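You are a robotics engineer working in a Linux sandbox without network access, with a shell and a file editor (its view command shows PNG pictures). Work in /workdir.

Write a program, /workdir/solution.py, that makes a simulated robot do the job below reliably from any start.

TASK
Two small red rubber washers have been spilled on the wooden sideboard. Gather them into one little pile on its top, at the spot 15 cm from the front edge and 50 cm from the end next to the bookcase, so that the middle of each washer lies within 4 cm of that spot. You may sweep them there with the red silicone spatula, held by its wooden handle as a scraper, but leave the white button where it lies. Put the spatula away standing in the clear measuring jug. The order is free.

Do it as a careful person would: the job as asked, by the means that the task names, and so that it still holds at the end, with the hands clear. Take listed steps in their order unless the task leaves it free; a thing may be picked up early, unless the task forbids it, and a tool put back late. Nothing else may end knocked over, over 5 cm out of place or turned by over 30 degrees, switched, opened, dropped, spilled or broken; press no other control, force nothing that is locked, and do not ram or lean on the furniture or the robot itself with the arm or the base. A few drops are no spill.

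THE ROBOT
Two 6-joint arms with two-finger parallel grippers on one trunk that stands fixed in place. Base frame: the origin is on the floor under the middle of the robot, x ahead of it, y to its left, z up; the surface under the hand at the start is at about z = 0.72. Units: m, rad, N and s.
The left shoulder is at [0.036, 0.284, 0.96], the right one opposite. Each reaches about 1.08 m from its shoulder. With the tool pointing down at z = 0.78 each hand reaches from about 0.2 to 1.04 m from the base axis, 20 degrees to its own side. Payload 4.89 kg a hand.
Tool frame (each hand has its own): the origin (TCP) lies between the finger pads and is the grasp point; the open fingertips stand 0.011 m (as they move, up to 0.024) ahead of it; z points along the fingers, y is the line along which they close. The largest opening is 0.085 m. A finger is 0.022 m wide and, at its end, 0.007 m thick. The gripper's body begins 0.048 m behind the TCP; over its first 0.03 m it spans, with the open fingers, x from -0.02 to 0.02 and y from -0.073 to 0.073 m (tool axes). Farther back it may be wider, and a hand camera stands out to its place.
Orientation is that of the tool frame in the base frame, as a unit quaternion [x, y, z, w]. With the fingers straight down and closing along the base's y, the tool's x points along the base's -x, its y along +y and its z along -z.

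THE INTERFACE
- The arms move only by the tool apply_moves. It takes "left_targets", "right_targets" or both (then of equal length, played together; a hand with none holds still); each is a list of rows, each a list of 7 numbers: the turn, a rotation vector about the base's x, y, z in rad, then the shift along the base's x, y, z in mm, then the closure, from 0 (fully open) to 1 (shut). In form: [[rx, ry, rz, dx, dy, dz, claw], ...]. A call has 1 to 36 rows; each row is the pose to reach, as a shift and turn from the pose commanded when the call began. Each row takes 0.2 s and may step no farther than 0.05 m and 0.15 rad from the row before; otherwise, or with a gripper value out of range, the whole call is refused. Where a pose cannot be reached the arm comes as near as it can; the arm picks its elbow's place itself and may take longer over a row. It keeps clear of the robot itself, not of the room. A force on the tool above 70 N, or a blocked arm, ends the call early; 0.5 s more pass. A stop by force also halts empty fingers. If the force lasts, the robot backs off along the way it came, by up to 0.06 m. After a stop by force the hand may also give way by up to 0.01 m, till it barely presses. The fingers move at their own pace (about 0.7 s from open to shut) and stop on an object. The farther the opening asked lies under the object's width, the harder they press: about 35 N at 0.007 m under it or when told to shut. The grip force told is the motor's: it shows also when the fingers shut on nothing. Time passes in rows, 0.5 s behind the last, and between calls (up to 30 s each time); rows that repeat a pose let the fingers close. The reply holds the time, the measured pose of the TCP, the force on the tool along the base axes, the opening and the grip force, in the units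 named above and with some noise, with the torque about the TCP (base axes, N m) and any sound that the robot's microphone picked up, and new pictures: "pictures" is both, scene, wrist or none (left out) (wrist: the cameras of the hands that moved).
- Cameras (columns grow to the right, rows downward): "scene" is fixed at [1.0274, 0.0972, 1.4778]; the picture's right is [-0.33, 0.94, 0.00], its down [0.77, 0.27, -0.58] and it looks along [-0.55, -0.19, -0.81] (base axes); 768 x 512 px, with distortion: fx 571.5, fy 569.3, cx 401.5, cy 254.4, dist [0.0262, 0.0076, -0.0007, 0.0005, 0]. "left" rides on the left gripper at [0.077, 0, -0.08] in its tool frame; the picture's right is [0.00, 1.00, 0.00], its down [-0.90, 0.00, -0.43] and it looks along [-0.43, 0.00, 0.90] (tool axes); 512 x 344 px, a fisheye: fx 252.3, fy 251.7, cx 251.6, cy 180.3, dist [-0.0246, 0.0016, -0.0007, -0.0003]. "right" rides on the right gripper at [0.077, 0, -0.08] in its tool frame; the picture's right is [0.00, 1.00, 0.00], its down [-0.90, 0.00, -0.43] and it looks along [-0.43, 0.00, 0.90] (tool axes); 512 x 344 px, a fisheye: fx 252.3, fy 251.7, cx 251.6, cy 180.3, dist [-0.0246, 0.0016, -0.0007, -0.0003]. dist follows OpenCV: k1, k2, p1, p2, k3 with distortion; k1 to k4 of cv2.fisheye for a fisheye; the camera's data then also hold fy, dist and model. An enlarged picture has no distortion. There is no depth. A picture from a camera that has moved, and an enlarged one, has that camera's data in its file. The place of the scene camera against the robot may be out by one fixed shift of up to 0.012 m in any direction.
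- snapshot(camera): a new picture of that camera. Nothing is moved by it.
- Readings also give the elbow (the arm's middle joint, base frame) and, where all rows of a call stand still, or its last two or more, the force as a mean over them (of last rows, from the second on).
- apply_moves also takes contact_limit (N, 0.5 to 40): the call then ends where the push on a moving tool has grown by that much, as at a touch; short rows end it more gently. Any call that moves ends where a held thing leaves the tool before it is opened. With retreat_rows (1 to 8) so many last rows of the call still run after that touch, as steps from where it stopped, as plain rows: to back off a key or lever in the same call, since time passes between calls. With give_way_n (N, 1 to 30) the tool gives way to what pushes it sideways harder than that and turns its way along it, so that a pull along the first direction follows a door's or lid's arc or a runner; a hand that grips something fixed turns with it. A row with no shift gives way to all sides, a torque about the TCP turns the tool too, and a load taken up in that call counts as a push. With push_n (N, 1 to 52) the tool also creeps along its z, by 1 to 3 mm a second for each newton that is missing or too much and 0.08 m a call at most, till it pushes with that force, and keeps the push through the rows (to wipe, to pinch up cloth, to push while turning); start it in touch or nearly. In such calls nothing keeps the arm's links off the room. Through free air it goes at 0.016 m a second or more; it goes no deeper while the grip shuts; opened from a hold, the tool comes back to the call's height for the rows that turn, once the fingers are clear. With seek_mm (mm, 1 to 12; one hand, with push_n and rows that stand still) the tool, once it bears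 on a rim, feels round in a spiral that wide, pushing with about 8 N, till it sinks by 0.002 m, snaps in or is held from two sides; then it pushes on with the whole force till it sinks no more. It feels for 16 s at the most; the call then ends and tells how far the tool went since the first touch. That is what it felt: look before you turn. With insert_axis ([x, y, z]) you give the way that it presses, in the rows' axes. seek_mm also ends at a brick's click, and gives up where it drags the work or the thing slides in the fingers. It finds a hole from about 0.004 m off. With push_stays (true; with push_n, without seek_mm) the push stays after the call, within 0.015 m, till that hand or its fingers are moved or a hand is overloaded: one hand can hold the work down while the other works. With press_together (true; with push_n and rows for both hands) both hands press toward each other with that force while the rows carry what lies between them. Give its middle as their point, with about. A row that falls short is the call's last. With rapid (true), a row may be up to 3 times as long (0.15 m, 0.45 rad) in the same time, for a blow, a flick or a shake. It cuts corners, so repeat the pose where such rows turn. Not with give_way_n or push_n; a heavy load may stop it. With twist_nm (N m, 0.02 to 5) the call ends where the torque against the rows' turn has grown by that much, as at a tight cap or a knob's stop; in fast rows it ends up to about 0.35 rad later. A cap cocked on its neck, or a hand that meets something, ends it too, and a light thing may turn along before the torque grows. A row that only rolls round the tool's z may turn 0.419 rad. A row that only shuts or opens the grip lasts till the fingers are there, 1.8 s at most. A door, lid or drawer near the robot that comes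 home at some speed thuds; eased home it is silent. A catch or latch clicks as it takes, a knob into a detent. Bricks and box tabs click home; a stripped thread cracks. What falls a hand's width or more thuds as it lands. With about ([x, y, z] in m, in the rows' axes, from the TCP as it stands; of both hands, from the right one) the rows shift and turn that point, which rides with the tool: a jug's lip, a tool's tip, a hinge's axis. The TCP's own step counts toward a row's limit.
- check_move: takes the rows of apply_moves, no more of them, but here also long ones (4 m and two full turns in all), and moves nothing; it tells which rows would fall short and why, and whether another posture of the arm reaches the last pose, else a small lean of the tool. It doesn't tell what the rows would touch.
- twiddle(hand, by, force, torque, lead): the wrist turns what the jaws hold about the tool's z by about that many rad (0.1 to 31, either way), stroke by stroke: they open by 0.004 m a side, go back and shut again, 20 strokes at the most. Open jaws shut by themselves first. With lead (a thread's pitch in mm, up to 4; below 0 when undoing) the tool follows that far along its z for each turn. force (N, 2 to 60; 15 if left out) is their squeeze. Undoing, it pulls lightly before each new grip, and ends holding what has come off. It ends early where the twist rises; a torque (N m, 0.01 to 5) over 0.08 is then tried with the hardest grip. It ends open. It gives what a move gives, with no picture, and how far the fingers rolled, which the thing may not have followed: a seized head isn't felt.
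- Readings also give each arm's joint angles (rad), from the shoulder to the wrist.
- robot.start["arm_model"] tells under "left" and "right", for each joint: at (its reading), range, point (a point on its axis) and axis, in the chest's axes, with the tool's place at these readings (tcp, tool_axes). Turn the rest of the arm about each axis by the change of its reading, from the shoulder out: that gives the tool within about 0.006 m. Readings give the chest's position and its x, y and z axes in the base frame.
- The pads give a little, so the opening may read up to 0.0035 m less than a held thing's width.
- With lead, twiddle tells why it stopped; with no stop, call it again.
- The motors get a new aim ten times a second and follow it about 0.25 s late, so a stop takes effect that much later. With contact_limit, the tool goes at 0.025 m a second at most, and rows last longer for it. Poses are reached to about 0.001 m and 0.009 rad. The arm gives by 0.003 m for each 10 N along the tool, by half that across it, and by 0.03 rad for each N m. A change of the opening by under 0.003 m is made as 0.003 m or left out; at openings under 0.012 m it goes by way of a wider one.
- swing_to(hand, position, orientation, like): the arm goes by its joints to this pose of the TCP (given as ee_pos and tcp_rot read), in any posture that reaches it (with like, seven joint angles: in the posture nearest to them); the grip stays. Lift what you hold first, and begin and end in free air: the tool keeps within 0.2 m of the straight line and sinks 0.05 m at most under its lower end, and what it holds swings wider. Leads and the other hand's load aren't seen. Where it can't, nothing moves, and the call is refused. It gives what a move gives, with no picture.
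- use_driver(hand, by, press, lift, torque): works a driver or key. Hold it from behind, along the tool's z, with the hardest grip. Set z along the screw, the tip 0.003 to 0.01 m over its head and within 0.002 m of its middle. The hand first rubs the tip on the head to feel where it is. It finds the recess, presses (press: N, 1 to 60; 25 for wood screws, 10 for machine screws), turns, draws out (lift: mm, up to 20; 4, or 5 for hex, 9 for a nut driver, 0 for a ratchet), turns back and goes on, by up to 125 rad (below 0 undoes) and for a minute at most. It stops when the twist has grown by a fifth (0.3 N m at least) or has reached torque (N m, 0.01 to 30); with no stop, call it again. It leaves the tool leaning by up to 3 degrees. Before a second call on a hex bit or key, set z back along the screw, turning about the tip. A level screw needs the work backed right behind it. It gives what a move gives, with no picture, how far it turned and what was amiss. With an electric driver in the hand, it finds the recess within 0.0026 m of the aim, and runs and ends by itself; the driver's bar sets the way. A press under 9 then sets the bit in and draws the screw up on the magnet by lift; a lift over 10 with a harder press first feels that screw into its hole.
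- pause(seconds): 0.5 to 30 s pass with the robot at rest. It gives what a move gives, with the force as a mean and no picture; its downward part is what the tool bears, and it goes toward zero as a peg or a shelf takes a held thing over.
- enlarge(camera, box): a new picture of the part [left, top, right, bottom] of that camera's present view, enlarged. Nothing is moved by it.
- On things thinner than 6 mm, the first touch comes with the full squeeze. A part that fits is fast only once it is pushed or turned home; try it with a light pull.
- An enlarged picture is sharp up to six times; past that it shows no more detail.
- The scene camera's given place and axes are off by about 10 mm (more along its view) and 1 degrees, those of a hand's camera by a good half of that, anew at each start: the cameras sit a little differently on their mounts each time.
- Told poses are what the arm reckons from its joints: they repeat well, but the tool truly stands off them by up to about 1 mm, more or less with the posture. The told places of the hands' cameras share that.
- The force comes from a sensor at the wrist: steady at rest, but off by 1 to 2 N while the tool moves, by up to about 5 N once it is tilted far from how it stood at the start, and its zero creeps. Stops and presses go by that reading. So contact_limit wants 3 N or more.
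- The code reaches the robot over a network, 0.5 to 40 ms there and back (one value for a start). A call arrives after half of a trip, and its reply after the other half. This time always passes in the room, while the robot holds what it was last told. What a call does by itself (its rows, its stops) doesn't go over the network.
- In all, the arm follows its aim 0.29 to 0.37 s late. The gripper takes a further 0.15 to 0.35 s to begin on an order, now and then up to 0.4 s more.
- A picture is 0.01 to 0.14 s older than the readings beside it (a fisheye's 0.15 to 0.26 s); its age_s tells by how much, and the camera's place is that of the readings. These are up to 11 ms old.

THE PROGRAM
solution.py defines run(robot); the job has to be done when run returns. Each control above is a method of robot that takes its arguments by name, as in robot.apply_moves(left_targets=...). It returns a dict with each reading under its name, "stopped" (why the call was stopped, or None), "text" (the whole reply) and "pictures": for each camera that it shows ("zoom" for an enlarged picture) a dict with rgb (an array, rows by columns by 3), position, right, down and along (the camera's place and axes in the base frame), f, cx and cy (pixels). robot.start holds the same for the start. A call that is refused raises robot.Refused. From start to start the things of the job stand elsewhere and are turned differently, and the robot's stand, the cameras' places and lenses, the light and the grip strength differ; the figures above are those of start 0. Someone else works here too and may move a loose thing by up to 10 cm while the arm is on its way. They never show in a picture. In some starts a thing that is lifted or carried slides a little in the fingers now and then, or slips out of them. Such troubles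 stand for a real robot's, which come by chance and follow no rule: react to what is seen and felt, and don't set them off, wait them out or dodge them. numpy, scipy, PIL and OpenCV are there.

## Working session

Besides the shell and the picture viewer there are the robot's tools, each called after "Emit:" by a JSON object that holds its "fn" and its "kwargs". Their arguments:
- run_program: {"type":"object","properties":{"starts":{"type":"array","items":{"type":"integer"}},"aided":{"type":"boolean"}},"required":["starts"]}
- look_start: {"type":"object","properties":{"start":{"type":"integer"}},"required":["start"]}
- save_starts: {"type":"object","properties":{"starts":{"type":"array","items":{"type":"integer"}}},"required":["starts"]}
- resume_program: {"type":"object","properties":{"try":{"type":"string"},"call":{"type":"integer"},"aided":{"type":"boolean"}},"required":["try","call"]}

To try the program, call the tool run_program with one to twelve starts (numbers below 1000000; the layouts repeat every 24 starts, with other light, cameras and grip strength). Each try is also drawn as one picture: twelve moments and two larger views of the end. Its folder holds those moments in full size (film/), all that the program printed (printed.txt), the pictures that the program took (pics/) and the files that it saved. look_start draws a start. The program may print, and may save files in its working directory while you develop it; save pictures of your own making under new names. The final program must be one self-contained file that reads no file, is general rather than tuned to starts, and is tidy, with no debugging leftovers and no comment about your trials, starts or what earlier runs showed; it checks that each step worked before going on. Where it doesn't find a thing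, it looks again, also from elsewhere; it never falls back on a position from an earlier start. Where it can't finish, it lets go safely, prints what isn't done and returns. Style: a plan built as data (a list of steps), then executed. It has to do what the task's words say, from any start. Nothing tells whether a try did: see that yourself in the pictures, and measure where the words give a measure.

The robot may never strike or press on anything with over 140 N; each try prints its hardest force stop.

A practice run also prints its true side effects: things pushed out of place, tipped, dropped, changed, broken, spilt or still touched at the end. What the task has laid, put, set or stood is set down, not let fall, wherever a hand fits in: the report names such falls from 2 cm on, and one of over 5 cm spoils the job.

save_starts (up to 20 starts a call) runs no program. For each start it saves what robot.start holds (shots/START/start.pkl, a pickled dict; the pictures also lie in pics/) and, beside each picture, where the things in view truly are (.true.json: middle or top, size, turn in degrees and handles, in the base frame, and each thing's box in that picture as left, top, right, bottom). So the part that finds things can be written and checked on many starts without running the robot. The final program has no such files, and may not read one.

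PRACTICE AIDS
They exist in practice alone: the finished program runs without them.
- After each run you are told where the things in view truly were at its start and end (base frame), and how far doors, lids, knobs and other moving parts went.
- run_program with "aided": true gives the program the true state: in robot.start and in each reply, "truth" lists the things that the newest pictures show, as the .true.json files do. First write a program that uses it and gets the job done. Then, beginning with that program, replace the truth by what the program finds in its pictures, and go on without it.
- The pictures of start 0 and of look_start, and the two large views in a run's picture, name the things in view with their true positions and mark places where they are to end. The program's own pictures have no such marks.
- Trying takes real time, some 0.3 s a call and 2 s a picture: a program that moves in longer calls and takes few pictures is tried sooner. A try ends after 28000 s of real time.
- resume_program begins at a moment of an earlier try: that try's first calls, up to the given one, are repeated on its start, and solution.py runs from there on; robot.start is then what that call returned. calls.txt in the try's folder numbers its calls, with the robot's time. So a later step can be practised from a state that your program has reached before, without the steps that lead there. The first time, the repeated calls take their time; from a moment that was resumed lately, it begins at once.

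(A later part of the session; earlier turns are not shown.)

Emit:
{"fn": "run_program", "kwargs": {"starts": [240,241,242,243,244,245,246,247,248,249,250,251]}}

```text
start 240: the program ran to its end; ended at 365 s after 180 calls; force stops 0; side effects: none; picture: runs/049_start240/film.png
truly, at the start (base frame, m): tap washer middle [0.567, -0.197, 0.722], turned -36.0 degrees; teak sideboard top top [0.971, 0.019, 0.72], turned -135.0 degrees; tap washer middle [0.638, -0.115, 0.722], turned -48.0 degrees; silicone spatula middle [0.798, -0.167, 0.726], turned -122.0 degrees; water jug top [0.73, -0.022, 0.724], turned 47.0 degrees; metronome rod middle [0.486, -0.373, 0.855], turned to 0.0 degrees (shut -32.0, open 32.0); metronome middle [0.53, -0.417, 0.825], turned -135.0 degrees; metronome catch middle [0.481, -0.368, 0.782], slid to 0.0 (shut 0.0, open 0.04); measuring jug middle [0.74, -0.011, 0.792], turned 47.0 degrees; metronome key middle [0.476, -0.471, 0.75], turned to 0.0 degrees (shut 0.0, open 360.0); coat button middle [0.682, -0.378, 0.722], turned 45.0 degrees; top teak sideboard drawer middle [0.551, -0.306, 0.597], slid to 0.0 (shut 0.0, open 0.338)
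truly, at the end (base frame, m): tap washer middle [0.693, -0.147, 0.722], turned -44.0 degrees; teak sideboard top top [0.971, 0.019, 0.72], turned -135.0 degrees; tap washer middle [0.716, -0.141, 0.722], turned -68.0 degrees; silicone spatula middle [0.695, -0.041, 0.841], turned 26.0 degrees; book middle [0.338, -0.687, 1.216], turned -135.0 degrees
truly, parts that move: metronome rod turns from -32 (shut) to 32 (open) degrees: 0 at the start, 0 to 0 on the way, 0 at the end; metronome catch slides from 0 (shut) to 40 (open) mm: 0 at the start, 0 to 0 on the way, 0 at the end; metronome key turns from 0 (shut) to 360 (open) degrees: 0 at the start, 0 to 0 on the way, 0 at the end; top teak sideboard drawer slides from 0 (shut) to 338 (open) mm: 0 at the start, 0 to 0 on the way, 0 at the end; record player tone arm turns from 0 (shut) to 44 (open) degrees: 0 at the start, 0 to 0 on the way, 0 at the end; middle teak sideboard drawer slides from 0 (shut) to 338 (open) mm: 0 at the start, 0 to 0 on the way, 0 at the end; right teak sideboard door turns from 0 (shut) to 108 (open) degrees: 0 at the start, 0 to 0 on the way, 0 at the end
Trying to take the spatula by its handle: the spatula slipped out of the fingers.
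Trying to take the spatula by its handle: the spatula slipped out of the fingers.
Trying to sweep the washers together at the spot: the spatula slipped out of the fingers.
Trying to sweep the washers together at the spot: the spatula slipped out of the fingers.
Done: the washers lie at the spot
Done: the spatula stands in the jug
Done: the hands are clear

start 241: the program ran to its end; ended at 433 s after 206 calls; force stops 0; side effects: none; picture: runs/049_start241/film.png
truly, at the start (base frame, m): tap washer middle [0.53, -0.251, 0.722], turned 99.0 degrees; teak sideboard top top [0.971, 0.019, 0.72], turned -135.0 degrees; tap washer middle [0.633, -0.163, 0.722], turned 151.0 degrees; silicone spatula middle [0.784, -0.199, 0.726], turned -150.0 degrees; water jug top [0.769, 0.006, 0.724], turned -125.0 degrees; metronome rod middle [0.486, -0.373, 0.855], turned to 0.0 degrees (shut -32.0, open 32.0); metronome middle [0.53, -0.417, 0.825], turned -135.0 degrees; metronome catch middle [0.481, -0.368, 0.782], slid to 0.0 (shut 0.0, open 0.04); coat button middle [0.645, -0.416, 0.722], turned 45.0 degrees; measuring jug middle [0.761, -0.006, 0.792], turned -125.0 degrees; metronome key middle [0.476, -0.471, 0.75], turned to 0.0 degrees (shut 0.0, open 360.0); top teak sideboard drawer middle [0.551, -0.306, 0.597], slid to 0.0 (shut 0.0, open 0.338)
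truly, at the end (base frame, m): tap washer middle [0.691, -0.151, 0.722], turned 126.0 degrees; teak sideboard top top [0.971, 0.019, 0.72], turned -135.0 degrees; tap washer middle [0.709, -0.135, 0.722], turned 148.0 degrees; silicone spatula middle [0.795, 0.045, 0.841], turned -122.0 degrees; book middle [0.338, -0.687, 1.216], turned -135.0 degrees
truly, parts that move: metronome rod turns from -32 (shut) to 32 (open) degrees: 0 at the start, 0 to 0 on the way, 0 at the end; metronome catch slides from 0 (shut) to 40 (open) mm: 0 at the start, 0 to 0 on the way, 0 at the end; metronome key turns from 0 (shut) to 360 (open) degrees: 0 at the start, 0 to 0 on the way, 0 at the end; top teak sideboard drawer slides from 0 (shut) to 338 (open) mm: 0 at the start, 0 to 0 on the way, 0 at the end; record player tone arm turns from 0 (shut) to 44 (open) degrees: 0 at the start, 0 to 0 on the way, 0 at the end; middle teak sideboard drawer slides from 0 (shut) to 338 (open) mm: 0 at the start, 0 to 0 on the way, 0 at the end; right teak sideboard door turns from 0 (shut) to 108 (open) degrees: 0 at the start, 0 to 0 on the way, 0 at the end
Trying to stand the spatula in the jug: a washer has been moved.
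Trying to stand the spatula in the jug: a washer has been moved.
Trying to stand the spatula in the jug: a washer has been moved.
Trying to sweep the washers together at the spot: no way was found to sweep a washer to the spot.
Trying to sweep the washers together at the spot: no way was found to sweep a washer to the spot.
Trying to sweep the washers together at the spot: no way was found to sweep a washer to the spot.
Trying to sweep the washers together at the spot: no way was found to sweep a washer to the spot.
Trying to sweep the washers together at the spot: the strokes get nowhere, so the spatula is taken anew.
Done: the washers lie at the spot
Done: the spatula stands in the jug
Done: the hands are clear

start 242: the program ran to its end; ended at 278 s after 159 calls; force stops 0; side effects: none; picture: runs/049_start242/film.png
truly, at the start (base frame, m): tap washer middle [0.529, -0.255, 0.722], turned 114.0 degrees; teak sideboard top top [0.971, 0.019, 0.72], turned -135.0 degrees; tap washer middle [0.807, 0.046, 0.722], turned 88.0 degrees; silicone spatula middle [0.822, -0.18, 0.726], turned -123.0 degrees; water jug top [1.039, 0.155, 0.724], turned -86.0 degrees; metronome rod middle [0.486, -0.373, 0.855], turned to 0.0 degrees (shut -32.0, open 32.0); metronome catch middle [0.481, -0.368, 0.782], slid to 0.0 (shut 0.0, open 0.04); metronome middle [0.53, -0.417, 0.825], turned -135.0 degrees; metronome key middle [0.476, -0.471, 0.75], turned to 0.0 degrees (shut 0.0, open 360.0); coat button middle [0.696, -0.365, 0.722], turned 45.0 degrees; top teak sideboard drawer middle [0.551, -0.306, 0.597], slid to 0.0 (shut 0.0, open 0.338); measuring jug middle [1.04, 0.14, 0.792], turned -86.0 degrees
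truly, at the end (base frame, m): tap washer middle [0.7, -0.163, 0.722], turned 96.0 degrees; teak sideboard top top [0.971, 0.019, 0.72], turned -135.0 degrees; tap washer middle [0.708, -0.133, 0.722], turned 108.0 degrees; silicone spatula middle [1.0, 0.146, 0.844], turned 16.0 degrees; water jug top [1.039, 0.155, 0.724], turned -86.0 degrees; book middle [0.338, -0.687, 1.216], turned -135.0 degrees
truly, parts that move: metronome rod turns from -32 (shut) to 32 (open) degrees: 0 at the start, 0 to 0 on the way, 0 at the end; metronome catch slides from 0 (shut) to 40 (open) mm: 0 at the start, 0 to 0 on the way, 0 at the end; metronome key turns from 0 (shut) to 360 (open) degrees: 0 at the start, 0 to 0 on the way, 0 at the end; top teak sideboard drawer slides from 0 (shut) to 338 (open) mm: 0 at the start, 0 to 0 on the way, 0 at the end; record player tone arm turns from 0 (shut) to 44 (open) degrees: 0 at the start, 0 to 0 on the way, 0 at the end; middle teak sideboard drawer slides from 0 (shut) to 338 (open) mm: 0 at the start, 0 to 0 on the way, 0 at the end
Done: the washers lie at the spot
Done: the spatula stands in the jug
Done: the hands are clear

start 243: the program ran to its end; ended at 309 s after 191 calls; force stops 0; side effects: none; picture: runs/049_start243/film.png
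truly, at the start (base frame, m): tap washer middle [0.364, -0.415, 0.722], turned -102.0 degrees; teak sideboard top top [0.971, 0.019, 0.72], turned -135.0 degrees; tap washer middle [0.626, -0.173, 0.722], turned -67.0 degrees; silicone spatula middle [0.737, -0.072, 0.726], turned 134.0 degrees; water jug top [1.051, 0.141, 0.724], turned -151.0 degrees; metronome rod middle [0.486, -0.373, 0.855], turned to 0.0 degrees (shut -32.0, open 32.0); metronome catch middle [0.481, -0.368, 0.782], slid to 0.0 (shut 0.0, open 0.04); metronome middle [0.53, -0.417, 0.825], turned -135.0 degrees; metronome key middle [0.476, -0.471, 0.75], turned to 0.0 degrees (shut 0.0, open 360.0); coat button middle [0.668, -0.393, 0.722], turned 45.0 degrees
truly, at the end (base frame, m): tap washer middle [0.687, -0.141, 0.722], turned -74.0 degrees; teak sideboard top top [0.971, 0.019, 0.72], turned -135.0 degrees; tap washer middle [0.713, -0.134, 0.722], turned -61.0 degrees; silicone spatula middle [1.01, 0.143, 0.844], turned -2.0 degrees; book middle [0.338, -0.687, 1.216], turned -135.0 degrees
truly, parts that move: metronome rod turns from -32 (shut) to 32 (open) degrees: 0 at the start, 0 to 0 on the way, 0 at the end; metronome catch slides from 0 (shut) to 40 (open) mm: 0 at the start, 0 to 0 on the way, 0 at the end; metronome key turns from 0 (shut) to 360 (open) degrees: 0 at the start, 0 to 0 on the way, 0 at the end; record player tone arm turns from 0 (shut) to 44 (open) degrees: 0 at the start, 0 to 0 on the way, 0 at the end; top teak sideboard drawer slides from 0 (shut) to 338 (open) mm: 0 at the start, 0 to 0 on the way, 0 at the end; right teak sideboard door turns from 0 (shut) to 108 (open) degrees: 0 at the start, 0 to 0 on the way, 0 at the end; middle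 teak sideboard drawer slides from 0 (shut) to 338 (open) mm: 0 at the start, 0 to 0 on the way, 0 at the end
Done: the washers lie at the spot
Done: the spatula stands in the jug
Done: the hands are clear

start 244: the program ran to its end; ended at 280 s after 172 calls; force stops 0; side effects: none; picture: runs/049_start244/film.png
truly, at the start (base frame, m): tap washer middle [0.56, -0.209, 0.722], turned 129.0 degrees; teak sideboard top top [0.971, 0.019, 0.72], turned -135.0 degrees; tap washer middle [0.756, 0.015, 0.722], turned -46.0 degrees; silicone spatula middle [0.919, -0.095, 0.726], turned -166.0 degrees; metronome rod middle [0.486, -0.373, 0.855], turned to 0.0 degrees (shut -32.0, open 32.0); metronome catch middle [0.481, -0.368, 0.782], slid to 0.0 (shut 0.0, open 0.04); metronome middle [0.53, -0.417, 0.825], turned -135.0 degrees; measuring jug middle [1.001, 0.243, 0.792], turned 86.0 degrees; metronome key middle [0.476, -0.471, 0.75], turned to 0.0 degrees (shut 0.0, open 360.0); coat button middle [0.803, -0.258, 0.722], turned 45.0 degrees; top teak sideboard drawer middle [0.551, -0.306, 0.597], slid to 0.0 (shut 0.0, open 0.338)
truly, at the end (base frame, m): tap washer middle [0.701, -0.143, 0.722], turned 143.0 degrees; teak sideboard top top [0.971, 0.019, 0.72], turned -135.0 degrees; tap washer middle [0.717, -0.123, 0.722], turned -60.0 degrees; silicone spatula middle [0.967, 0.205, 0.844], turned 33.0 degrees; water jug top [1.0, 0.229, 0.724], turned 86.0 degrees; book middle [0.338, -0.687, 1.216], turned -135.0 degrees
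truly, parts that move: metronome rod turns from -32 (shut) to 32 (open) degrees: 0 at the start, 0 to 0 on the way, 0 at the end; metronome catch slides from 0 (shut) to 40 (open) mm: 0 at the start, 0 to 0 on the way, 0 at the end; metronome key turns from 0 (shut) to 360 (open) degrees: 0 at the start, 0 to 0 on the way, 0 at the end; top teak sideboard drawer slides from 0 (shut) to 338 (open) mm: 0 at the start, 0 to 0 on the way, 0 at the end; record player tone arm turns from 0 (shut) to 44 (open) degrees: 0 at the start, 0 to 0 on the way, 0 at the end; right teak sideboard door turns from 0 (shut) to 108 (open) degrees: 0 at the start, 0 to 0 on the way, 0 at the end; middle teak sideboard drawer slides from 0 (shut) to 338 (open) mm: 0 at the start, 0 to 0 on the way, 0 at the end
Done: the washers lie at the spot
Done: the spatula stands in the jug
Done: the hands are clear

start 245: the simulator could not run this start; take another

start 246: the program ran to its end; ended at 301 s after 158 calls; force stops 0; side effects: none; picture: runs/049_start246/film.png
truly, at the start (base frame, m): tap washer middle [0.624, -0.161, 0.722], turned 22.0 degrees; teak sideboard top top [1.006, 0.054, 0.72], turned -135.0 degrees; tap washer middle [0.678, -0.098, 0.722], turned 41.0 degrees; silicone spatula middle [0.931, -0.086, 0.726], turned 106.0 degrees; water jug top [1.004, 0.171, 0.724], turned 102.0 degrees; metronome rod middle [0.522, -0.338, 0.855], turned to 0.0 degrees (shut -32.0, open 32.0); metronome middle [0.566, -0.382, 0.825], turned -135.0 degrees; metronome catch middle [0.516, -0.332, 0.782], slid to 0.0 (shut 0.0, open 0.04); metronome key middle [0.512, -0.436, 0.75], turned to 0.0 degrees (shut 0.0, open 360.0); coat button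 middle [0.737, -0.323, 0.722], turned 45.0 degrees; top teak sideboard drawer middle [0.587, -0.271, 0.597], slid to 0.0 (shut 0.0, open 0.338)
truly, at the end (base frame, m): tap washer middle [0.728, -0.119, 0.722], turned 25.0 degrees; teak sideboard top top [1.006, 0.054, 0.72], turned -135.0 degrees; tap washer middle [0.75, -0.101, 0.722], turned 33.0 degrees; silicone spatula middle [0.963, 0.16, 0.846], turned 14.0 degrees; water jug top [1.004, 0.171, 0.724], turned 102.0 degrees; book middle [0.374, -0.651, 1.216], turned -135.0 degrees; book middle [0.364, -0.675, 1.215], turned -135.0 degrees; book middle [0.346, -0.685, 1.219], turned -135.0 degrees
truly, parts that move: metronome rod turns from -32 (shut) to 32 (open) degrees: 0 at the start, 0 to 0 on the way, 0 at the end; metronome catch slides from 0 (shut) to 40 (open) mm: 0 at the start, 0 to 0 on the way, 0 at the end; metronome key turns from 0 (shut) to 360 (open) degrees: 0 at the start, 0 to 0 on the way, 0 at the end; top teak sideboard drawer slides from 0 (shut) to 338 (open) mm: 0 at the start, 0 to 0 on the way, 0 at the end; record player tone arm turns from 0 (shut) to 44 (open) degrees: 0 at the start, 0 to 0 on the way, 0 at the end; right teak sideboard door turns from 0 (shut) to 108 (open) degrees: 0 at the start, 0 to 0 on the way, 0 at the end; middle teak sideboard drawer slides from 0 (shut) to 338 (open) mm: 0 at the start, 0 to 0 on the way, 0 at the end
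Trying to sweep the washers together at the spot: the spatula slipped out of the fingers.
Done: the washers lie at the spot
Done: the spatula stands in the jug
Done: the hands are clear

start 247: the program ran to its end; ended at 258 s after 145 calls; force stops 0; side effects: none; picture: runs/049_start247/film.png
truly, at the start (base frame, m): tap washer middle [0.63, -0.131, 0.722], turned 75.0 degrees; teak sideboard top top [1.006, 0.054, 0.72], turned -135.0 degrees; tap washer middle [0.699, -0.082, 0.722], turned 163.0 degrees; silicone spatula middle [0.87, -0.096, 0.726], turned 39.0 degrees; water jug top [0.815, 0.097, 0.724], turned -65.0 degrees; metronome rod middle [0.522, -0.338, 0.855], turned to 0.0 degrees (shut -32.0, open 32.0); metronome middle [0.566, -0.382, 0.825], turned -135.0 degrees; metronome catch middle [0.516, -0.332, 0.782], slid to 0.0 (shut 0.0, open 0.04); coat button middle [0.74, -0.32, 0.722], turned 45.0 degrees; measuring jug middle [0.821, 0.083, 0.792], turned -65.0 degrees; top teak sideboard drawer middle [0.587, -0.271, 0.597], slid to 0.0 (shut 0.0, open 0.338)
truly, at the end (base frame, m): tap washer middle [0.728, -0.114, 0.722], turned 79.0 degrees; teak sideboard top top [1.006, 0.054, 0.72], turned -135.0 degrees; tap washer middle [0.751, -0.101, 0.722], turned 157.0 degrees; silicone spatula middle [0.855, 0.103, 0.844], turned -172.0 degrees; book middle [0.374, -0.651, 1.216], turned -135.0 degrees; book middle [0.364, -0.675, 1.215], turned -135.0 degrees; book middle [0.346, -0.685, 1.219], turned -135.0 degrees
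truly, parts that move: metronome rod turns from -32 (shut) to 32 (open) degrees: 0 at the start, 0 to 0 on the way, 0 at the end; metronome catch slides from 0 (shut) to 40 (open) mm: 0 at the start, 0 to 0 on the way, 0 at the end; top teak sideboard drawer slides from 0 (shut) to 338 (open) mm: 0 at the start, 0 to 0 on the way, 0 at the end; record player tone arm turns from 0 (shut) to 44 (open) degrees: 0 at the start, 0 to 0 on the way, 0 at the end; metronome key turns from 0 (shut) to 360 (open) degrees: 0 at the start, 0 to 0 on the way, 0 at the end; right teak sideboard door turns from 0 (shut) to 108 (open) degrees: 0 at the start, 0 to 0 on the way, 0 at the end; middle teak sideboard drawer slides from 0 (shut) to 338 (open) mm: 0 at the start, 0 to 0 on the way, 0 at the end
Trying to sweep the washers together at the spot: the spatula slipped out of the fingers.
Done: the washers lie at the spot
Done: the spatula stands in the jug
Done: the hands are clear

start 248: the program ran to its end; ended at 215 s after 118 calls; force stops 0; side effects: none; picture: runs/049_start248/film.png
truly, at the start (base frame, m): tap washer middle [0.598, -0.163, 0.722], turned -91.0 degrees; teak sideboard top top [0.971, 0.019, 0.72], turned -135.0 degrees; tap washer middle [0.746, -0.043, 0.722], turned -69.0 degrees; silicone spatula middle [1.021, 0.037, 0.726], turned 152.0 degrees; water jug top [1.054, 0.223, 0.724], turned 129.0 degrees; metronome rod middle [0.486, -0.373, 0.855], turned to 0.0 degrees (shut -32.0, open 32.0); metronome catch middle [0.481, -0.368, 0.782], slid to 0.0 (shut 0.0, open 0.04); metronome middle [0.53, -0.417, 0.825], turned -135.0 degrees; metronome key middle [0.476, -0.471, 0.75], turned to 0.0 degrees (shut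 0.0, open 360.0); coat button middle [0.784, -0.277, 0.722], turned 45.0 degrees; top teak sideboard drawer middle [0.551, -0.306, 0.597], slid to 0.0 (shut 0.0, open 0.338)
truly, at the end (base frame, m): tap washer middle [0.696, -0.155, 0.722], turned -100.0 degrees; teak sideboard top top [0.971, 0.019, 0.72], turned -135.0 degrees; tap washer middle [0.724, -0.134, 0.722], turned -76.0 degrees; silicone spatula middle [1.015, 0.21, 0.844], turned 19.0 degrees; water jug top [1.054, 0.223, 0.724], turned 129.0 degrees; book middle [0.338, -0.687, 1.216], turned -135.0 degrees
truly, parts that move: metronome rod turns from -32 (shut) to 32 (open) degrees: 0 at the start, 0 to 0 on the way, 0 at the end; metronome catch slides from 0 (shut) to 40 (open) mm: 0 at the start, 0 to 0 on the way, 0 at the end; metronome key turns from 0 (shut) to 360 (open) degrees: 0 at the start, 0 to 0 on the way, 0 at the end; top teak sideboard drawer slides from 0 (shut) to 338 (open) mm: 0 at the start, 0 to 0 on the way, 0 at the end; record player tone arm turns from 0 (shut) to 44 (open) degrees: 0 at the start, 0 to 0 on the way, 0 at the end; right teak sideboard door turns from 0 (shut) to 108 (open) degrees: 0 at the start, 0 to 0 on the way, 0 at the end; record player platter turns from 0 (shut) to 360 (open) degrees: 0 at the start, 0 to 0 on the way, 0 at the end
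Done: the washers lie at the spot
Done: the spatula stands in the jug
Done: the hands are clear

start 249: the program ran to its end; ended at 232 s after 123 calls; force stops 0; side effects: none; picture: runs/049_start249/film.png
truly, at the start (base frame, m): tap washer middle [0.568, -0.223, 0.722], turned -143.0 degrees; teak sideboard top top [0.971, 0.019, 0.72], turned -135.0 degrees; tap washer middle [0.661, -0.114, 0.722], turned -45.0 degrees; silicone spatula middle [0.89, -0.106, 0.726], turned 119.0 degrees; water jug top [1.058, 0.117, 0.724], turned -109.0 degrees; metronome rod middle [0.486, -0.373, 0.855], turned to 0.0 degrees (shut -32.0, open 32.0); metronome middle [0.53, -0.417, 0.825], turned -135.0 degrees; metronome catch middle [0.481, -0.368, 0.782], slid to 0.0 (shut 0.0, open 0.04); coat button middle [0.786, -0.275, 0.722], turned 45.0 degrees; top teak sideboard drawer middle [0.551, -0.306, 0.597], slid to 0.0 (shut 0.0, open 0.338)
truly, at the end (base frame, m): tap washer middle [0.692, -0.143, 0.722], turned -151.0 degrees; teak sideboard top top [0.971, 0.019, 0.72], turned -135.0 degrees; tap washer middle [0.716, -0.135, 0.722], turned -52.0 degrees; silicone spatula middle [1.017, 0.121, 0.844], turned -2.0 degrees; water jug top [1.058, 0.117, 0.724], turned -109.0 degrees; book middle [0.338, -0.687, 1.216], turned -135.0 degrees
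truly, parts that move: metronome rod turns from -32 (shut) to 32 (open) degrees: 0 at the start, 0 to 0 on the way, 0 at the end; metronome catch slides from 0 (shut) to 40 (open) mm: 0 at the start, 0 to 0 on the way, 0 at the end; top teak sideboard drawer slides from 0 (shut) to 338 (open) mm: 0 at the start, 0 to 0 on the way, 0 at the end; record player tone arm turns from 0 (shut) to 44 (open) degrees: 0 at the start, 0 to 0 on the way, 0 at the end; right teak sideboard door turns from 0 (shut) to 108 (open) degrees: 0 at the start, 0 to 0 on the way, 0 at the end
Done: the washers lie at the spot
Done: the spatula stands in the jug
Done: the hands are clear

start 250: the program ran to its end; ended at 190 s after 99 calls; force stops 0; side effects: none; picture: runs/049_start250/film.png
truly, at the start (base frame, m): tap washer middle [0.629, -0.149, 0.722], turned 45.0 degrees; teak sideboard top top [1.006, 0.054, 0.72], turned -135.0 degrees; tap washer middle [0.733, -0.059, 0.722], turned -97.0 degrees; silicone spatula middle [1.002, 0.004, 0.726], turned -122.0 degrees; water jug top [1.068, 0.295, 0.724], turned -55.0 degrees; metronome rod middle [0.522, -0.338, 0.855], turned to 0.0 degrees (shut -32.0, open 32.0); metronome catch middle [0.516, -0.332, 0.782], slid to 0.0 (shut 0.0, open 0.04); metronome middle [0.566, -0.382, 0.825], turned -135.0 degrees; metronome key middle [0.512, -0.436, 0.75], turned to 0.0 degrees (shut 0.0, open 360.0); coat button middle [0.827, -0.234, 0.722], turned 45.0 degrees; top teak sideboard drawer middle [0.587, -0.271, 0.597], slid to 0.0 (shut 0.0, open 0.338)
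truly, at the end (base frame, m): tap washer middle [0.724, -0.109, 0.722], turned 71.0 degrees; teak sideboard top top [1.006, 0.054, 0.72], turned -135.0 degrees; tap washer middle [0.747, -0.104, 0.722], turned -98.0 degrees; silicone spatula middle [1.032, 0.281, 0.843], turned 22.0 degrees; water jug top [1.068, 0.295, 0.724], turned -55.0 degrees; book middle [0.374, -0.651, 1.216], turned -135.0 degrees; book middle [0.364, -0.675, 1.215], turned -135.0 degrees; book middle [0.346, -0.685, 1.219], turned -135.0 degrees
truly, parts that move: metronome rod turns from -32 (shut) to 32 (open) degrees: 0 at the start, 0 to 0 on the way, 0 at the end; metronome catch slides from 0 (shut) to 40 (open) mm: 0 at the start, 0 to 0 on the way, 0 at the end; metronome key turns from 0 (shut) to 360 (open) degrees: 0 at the start, 0 to 0 on the way, 0 at the end; top teak sideboard drawer slides from 0 (shut) to 338 (open) mm: 0 at the start, 0 to 0 on the way, 0 at the end; record player tone arm turns from 0 (shut) to 44 (open) degrees: 0 at the start, 0 to 0 on the way, 0 at the end; right teak sideboard door turns from 0 (shut) to 108 (open) degrees: 0 at the start, 0 to 0 on the way, 0 at the end; record player platter turns from 0 (shut) to 360 (open) degrees: 0 at the start, 0 to 0 on the way, 0 at the end
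Done: the washers lie at the spot
Done: the spatula stands in the jug
Done: the hands are clear

start 251: the program ran to its end; ended at 189 s after 105 calls; force stops 0; side effects: none; picture: runs/049_start251/film.png
truly, at the start (base frame, m): tap washer middle [0.624, -0.18, 0.722], turned 98.0 degrees; teak sideboard top top [0.971, 0.019, 0.72], turned -135.0 degrees; tap washer middle [0.756, -0.059, 0.722], turned 1.0 degrees; silicone spatula middle [0.977, 0.044, 0.726], turned 47.0 degrees; water jug top [0.97, 0.233, 0.724], turned 55.0 degrees; metronome rod middle [0.486, -0.373, 0.855], turned to 0.0 degrees (shut -32.0, open 32.0); metronome middle [0.53, -0.417, 0.825], turned -135.0 degrees; metronome catch middle [0.481, -0.368, 0.782], slid to 0.0 (shut 0.0, open 0.04); coat button middle [0.778, -0.283, 0.722], turned 45.0 degrees; top teak sideboard drawer middle [0.551, -0.306, 0.597], slid to 0.0 (shut 0.0, open 0.338); measuring jug middle [0.979, 0.245, 0.792], turned 55.0 degrees
truly, at the end (base frame, m): tap washer middle [0.698, -0.157, 0.722], turned 97.0 degrees; teak sideboard top top [0.971, 0.019, 0.72], turned -135.0 degrees; tap washer middle [0.709, -0.12, 0.722], turned 4.0 degrees; silicone spatula middle [0.934, 0.212, 0.843], turned 35.0 degrees; water jug top [0.97, 0.233, 0.724], turned 55.0 degrees; book middle [0.338, -0.687, 1.216], turned -135.0 degrees
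truly, parts that move: metronome rod turns from -32 (shut) to 32 (open) degrees: 0 at the start, 0 to 0 on the way, 0 at the end; metronome catch slides from 0 (shut) to 40 (open) mm: 0 at the start, 0 to 0 on the way, 0 at the end; top teak sideboard drawer slides from 0 (shut) to 338 (open) mm: 0 at the start, 0 to 0 on the way, 0 at the end; record player tone arm turns from 0 (shut) to 44 (open) degrees: 0 at the start, 0 to 0 on the way, 0 at the end; metronome key turns from 0 (shut) to 360 (open) degrees: 0 at the start, 0 to 0 on the way, 0 at the end; right teak sideboard door turns from 0 (shut) to 108 (open) degrees: 0 at the start, 0 to 0 on the way, 0 at the end; record player platter turns from 0 (shut) to 360 (open) degrees: 0 at the start, 0 to 0 on the way, 0 at the end
Done: the washers lie at the spot
Done: the spatula stands in the jug
Done: the hands are clear
```

```bash
cd /workdir && cmp solution.py /tmp/final_v16.py && echo "solution = v16"
python3 - <<'E'
import numpy as np
R={240:((.971,.019),(.693,-.147),(.716,-.141)),241:((.971,.019),(.691,-.151),(.709,-.135)),242:((.971,.019),(.7,-.163),(.708,-.133)),
243:((.971,.019),(.687,-.141),(.713,-.134)),244:((.971,.019),(.701,-.143),(.717,-.123)),246:((1.006,.054),(.728,-.119),(.75,-.101)),
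247:((1.006,.054),(.728,-.114),(.751,-.101)),248:((.971,.019),(.696,-.155),(.724,-.134)),249:((.971,.019),(.692,-.143),(.716,-.135)),
250:((1.006,.054),(.724,-.109),(.747,-.104)),251:((.971,.019),(.698,-.157),(.709,-.12))}
for k,(c,a,b) in R.items():
    g=np.add(c,(-.264,-.161)); print(k,[round(1000*np.linalg.norm(np.subtract(p,g))) for p in (a,b)],'apart',round(1000*np.linalg.norm(np.subtract(a,b))))
E
ls runs/049_start241 runs/049_start241/pics | head -30; ls runs/049_start241/pics | wc -l; grep -n "has been moved" -B14 -A6 solution.py
```

```text
solution = v16
240 [15, 9] apart 24
241 [18, 7] apart 24
242 [22, 9] apart 31
243 [20, 10] apart 27
244 [6, 21] apart 26
246 [18, 10] apart 28
247 [16, 11] apart 26
248 [17, 19] apart 35
249 [15, 11] apart 25
250 [18, 6] apart 24
251 [17, 22] apart 39
runs/049_start241:
calls.txt
film
film.png
pics
printed.txt
solution.py

runs/049_start241/pics:
000_left.json
000_left.png
000_right.json
000_right.png
000_scene.json
000_scene.png
005_scene.json
005_scene.png
006_left.json
006_left.png
007_right.json
007_right.png
010_left.json
010_left.png
012_left.json
012_left.png
015_left.json
015_left.png
017_left.json
017_left.png
020_left.json
218
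1671-def stand_in_jug(job):
1672-    """Lean the spatula into the jug till it touches the floor, let go, and draw the hand back."""
1673-    hand, room = job.left, job.room
1674-    pile_stood = gathered(job)
1675-    job.confirm('jug', hand, room.jug + JUG_WATER * UP, ('jug',))
1676-    if gathered(job) < pile_stood:
1677-        return
1678-    above, *_, floor = hover_over_jug(job)
1679-    descent = [above, shifted(floor, 0.012 * UP), shifted(floor, -0.02 * UP)]
1680-    touched = hand.move(descent, (0.005, 0.005, 0.0015), limit=3)
1681-    job.look(hand)
1682-    stands = touched and hand.tip[2] < TOP_Z + 0.025 and gap(hand.tip, room.jug) < JUG_FOOT_RADIUS
1683-    if not stands or gathered(job) < pile_stood:
1684-        hand.move(above, 0.01)
1685:        raise Setback('a washer has been moved' if stands else 'the blade did not come to the floor of the jug')
1686-    hand.hold, room.stowed = None, True
1687-    hand.open_to(HANDLE_OPENING)
1688-    hand.move(shifted(hand.pose, -0.1 * hand.pose[:3, 2]), 0.012)
1689-    job.confirm('spatula', hand, room.jug + JUG_WATER * UP, ('jug',))
1690-
1691-
```

View /workdir/runs/049_start241/film.png

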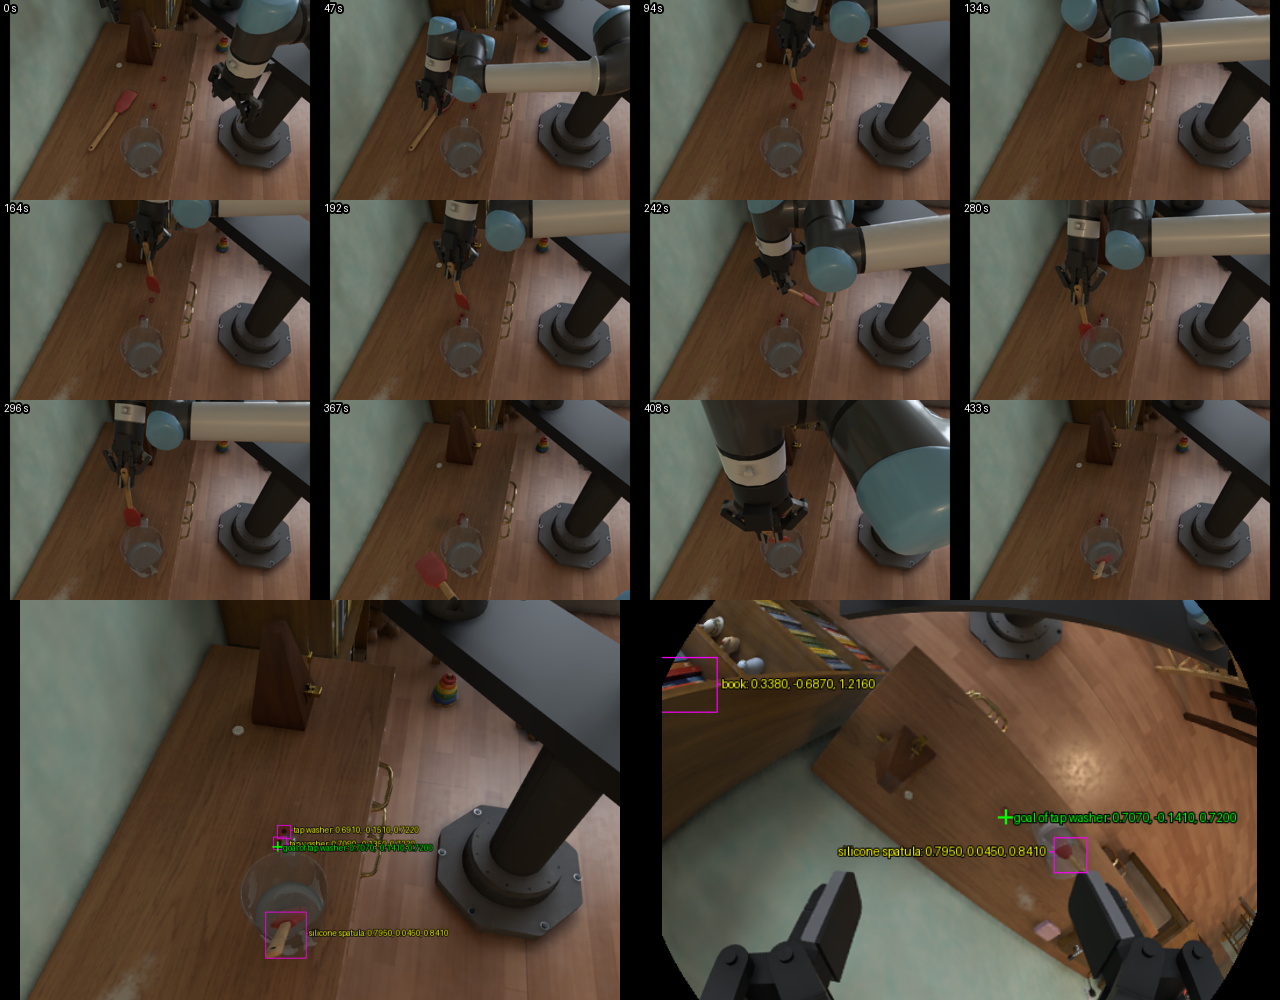

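```bash
cd /workdir && sed -n '100,206p' runs/049_start241/calls.txt | cut -c1-150; cat runs/049_start241/printed.txt
```

```text
100 178.3 s snapshot
101 182.1 s apply_moves
102 182.2 s snapshot
103 182.2 s snapshot
104 185.6 s apply_moves
105 185.6 s snapshot
106 185.7 s snapshot
107 188.9 s apply_moves
108 189.0 s snapshot
109 189.0 s snapshot
110 191.4 s apply_moves
111 191.5 s snapshot
112 191.5 s snapshot
113 194.3 s apply_moves
114 194.4 s snapshot
115 194.4 s snapshot
116 201.1 s apply_moves
117 201.1 s snapshot
118 201.2 s snapshot
119 209.6 s apply_moves
120 212.3 s apply_moves
121 212.3 s snapshot
122 212.4 s snapshot
123 217.3 s apply_moves
124 226.4 s apply_moves
125 231.1 s apply_moves
126 231.2 s snapshot
127 231.2 s snapshot
128 240.0 s apply_moves
129 242.2 s apply_moves
130 242.3 s snapshot
131 242.3 s snapshot
132 249.1 s apply_moves
133 249.1 s snapshot
134 249.2 s snapshot
135 257.7 s apply_moves
136 260.6 s apply_moves
137 260.6 s snapshot
138 260.7 s snapshot
139 265.8 s apply_moves
140 274.9 s apply_moves
141 279.6 s apply_moves
142 279.6 s snapshot
143 279.7 s snapshot
144 283.7 s apply_moves
145 286.6 s apply_moves
146 286.6 s snapshot
147 286.7 s snapshot
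148 290.0 s apply_moves
149 290.0 s snapshot
150 290.1 s snapshot
151 293.5 s apply_moves
152 293.5 s snapshot
153 293.6 s snapshot
154 296.0 s apply_moves
155 296.1 s snapshot
156 296.1 s snapshot
157 304.8 s apply_moves
158 307.7 s apply_moves
159 307.7 s snapshot
160 307.8 s snapshot
161 312.7 s apply_moves
162 312.8 s snapshot
163 312.8 s snapshot
164 318.8 s apply_moves
165 318.8 s snapshot
166 318.9 s snapshot
167 327.4 s apply_moves
168 330.2 s apply_moves
169 330.3 s snapshot
170 330.3 s snapshot
171 335.4 s apply_moves
172 367.4 s apply_moves
173 372.4 s apply_moves
174 375.9 s apply_moves
175 377.6 s apply_moves
176 379.4 s apply_moves
177 380.8 s apply_moves
178 380.8 s snapshot
179 380.9 s snapshot
180 382.7 s apply_moves
181 382.7 s snapshot
182 382.8 s snapshot
183 384.7 s apply_moves
184 387.4 s apply_moves
185 389.0 s apply_moves
186 390.7 s apply_moves
187 393.1 s apply_moves
188 393.1 s snapshot
189 393.2 s snapshot
190 402.7 s apply_moves
191 408.4 s apply_moves
192 408.4 s snapshot
193 408.5 s snapshot
194 417.0 s apply_moves
195 419.6 s apply_moves
196 419.6 s snapshot
197 419.7 s snapshot
198 421.9 s apply_moves
199 424.8 s apply_moves
200 426.3 s apply_moves
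201 426.3 s snapshot
202 426.4 s snapshot
203 428.7 s apply_moves
204 428.8 s snapshot
205 428.8 s snapshot
206 433.2 s apply_moves
Trying to stand the spatula in the jug: a washer has been moved.
Trying to stand the spatula in the jug: a washer has been moved.
Trying to stand the spatula in the jug: a washer has been moved.
Trying to sweep the washers together at the spot: no way was found to sweep a washer to the spot.
Trying to sweep the washers together at the spot: no way was found to sweep a washer to the spot.
Trying to sweep the washers together at the spot: no way was found to sweep a washer to the spot.
Trying to sweep the washers together at the spot: no way was found to sweep a washer to the spot.
Trying to sweep the washers together at the spot: the strokes get nowhere, so the spatula is taken anew.
Done: the washers lie at the spot
Done: the spatula stands in the jug
Done: the hands are clear
```

```bash
cd /workdir && grep -n "^def \|^class \|    def " solution.py | sed -n 1,260p | awk '{printf "%s | ", $0} END {print ""}' | sed 's/    def /./g; s/def //g; s/([^|]*|/ |/g'; cat dev/mont.py; ls dev
```

```text
45:class Setback | 51:unit | 56:heading | 62:azimuth | 66:level | 70:gap | 75:pose_of | 85:shifted | 89:carry | 94:turned | 100:turn_between | 105:effort | 110:grid | 115:box_distance | 121:column_distance | 129:spatula_distance | 136:cheapest_path | 157:class Sideboard: | 160:.__init__ | 165:.at | 168:.local | 171:.inset | 179:fingertip | 184:gripper_balls | 197:spatula_balls | 204:placed | 210:class Arm: | 217:.__init__ | 221:._axes | 229:.roll | 235:._chain | 240:.reaches | 248:.balls | 265:.turning | 269:.toil | 273:.between | 275:    .blend | 286:.way | 293:.parked | 308:mean_seen | 313:smooth | 321:ring | 328:peaks | 335:climb | 349:class View: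 | 352:.__init__ | 359:._blanked | 377:.frame | 385:.position | 388:.project | 407:.colour_at | 413:.sample | 416:.grain | 421:.contrast | 433:top_cells | 439:wood_colour | 448:rough_sideboard | 466:edge_strength | 477:find_end | 496:fit_edges | 500:.back | 518:find_discs | 527:    .score | 542:find_blade | 556:spatula_outline | 567:spatula_match | 577:lying | 583:find_spatula | 602:hold_of | 610:held_length | 614:find_hold | 619:.score | 632:find_slide | 647:silhouette | 663:jug_corners | 670:jug_solid | 675:metronome_solid | 681:fit_solid | 687:    .score | 698:shows_solid | 703:find_solid | 705:.allowed | 708:.light | 722:jug_handle_line | 729:find_jug_handle | 747:red_in_jug | 755:cluster | 768:calibrate | 770:.marks | 795:.residuals | 810:class Room: | 815:.__init__ | 822:.spot | 825:.distances | 849:._from_metronome | 858:._from_jug | 867:.clearances | 873:.exposure | 897:class Hand: | 900:.__init__ | 906:.reading | 910:.pose | 915:.tip | 920:.pivot | 925:.other | 928:.balls | 934:.clearances | 941:.room_left | 949:.exposure | 952:.leg_costs | 965:.stops_around | 976:.stops_over_top | 986:.route | 988:    .is_free | 1007:.move | 1029:.travel | 1034:._find_way | 1044:.park | 1048:.is_parked | 1051:.open_to | 1056:.pinches | 1060:.measure_hold | 1066:.holds_as_scraper | 1071:._play | 1078:class Job: | 1081:.__init__ | 1088:.call | 1096:.view | 1101:.look | 1111:.look_at | 1128:.in_view | 1146:.note | 1157:._note_washers | 1162:    .misfit | 1176:._note_button | 1184:._note_metronome | 1192:._note_jug | 1208:._note_spatula | 1222:.confirm | 1227:.miss | 1236:go_to_outlook | 1248:park_unseeing | 1254:survey | 1272:search | 1291:scraper_grips | 1295:carrying_grips | 1310:grip_room | 1317:lies_clear | 1322:fitted | 1333:places_at_edge | 1344:places_on_top | 1352:plan_carry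 | 1357:.costs | 1361:.best_carry | 1391:pick_up | 1415:lay_down | 1427:holder | 1431:put_down | 1441:take_spatula | 1473:blade_paths | 1485:best_stroke | 1500:strokes_along | 1511:pushed_along | 1522:plan_stroke | 1533:.ways_from | 1560:set_blade_down | 1570:next_push | 1592:strays | 1600:gathered | 1606:sweep | 1640:ways_into_jug | 1656:hover_over_jug | 1671:stand_in_jug | 1692:clear_hands | 1702:recover | 1742:given_up | 1746:next_step | 1752:run | 
import sys
from PIL import Image
def mont(files,out='/tmp/a.png',cols=3,size=(512,344)):
    rows=(len(files)+cols-1)//cols
    M=Image.new('RGB',(cols*size[0],rows*size[1]))
    for i,f in enumerate(files): M.paste(Image.open(f).convert('RGB').resize(size),((i%cols)*size[0],(i//cols)*size[1]))
    M.save(out)
if __name__=='__main__':
    d=sys.argv[1]; mont([f'{d}/pics/{n}.png' for n in sys.argv[2:]])
base.py
build.sh
cam.py
check.py
dbg_route.py
deadzones.py
ed.py
exp_phys.py
exp_push.py
exp_push10.py
exp_push11.py
exp_push12.py
exp_push13.py
exp_push2.py
exp_push3.py
exp_push4.py
exp_push5.py
exp_push6.py
exp_push7.py
exp_push8.py
exp_push9.py
exp_side.py
exp_survey.py
exp_survey2.py
expo.py
falls.py
flips.py
holds.py
hts.py
inhand.py
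jugs.py
jugs2.py
jugs3.py
jumps.py
lib.py
meas.py
mk_resume.py
mock.py
mockall.sh
mocksum.sh
mont.py
path.py
pushes.py
pushes2.py
pushes3.py
rec.py
recs.py
recs2.py
resume.py
resume_head.py
rolls.py
sheet.py
show.py
slips.py
state.py
steps.py
strokes.py
t_hold.py
t_injug.py
t_rough.py
t_survey.py
times.py
wash.py
```

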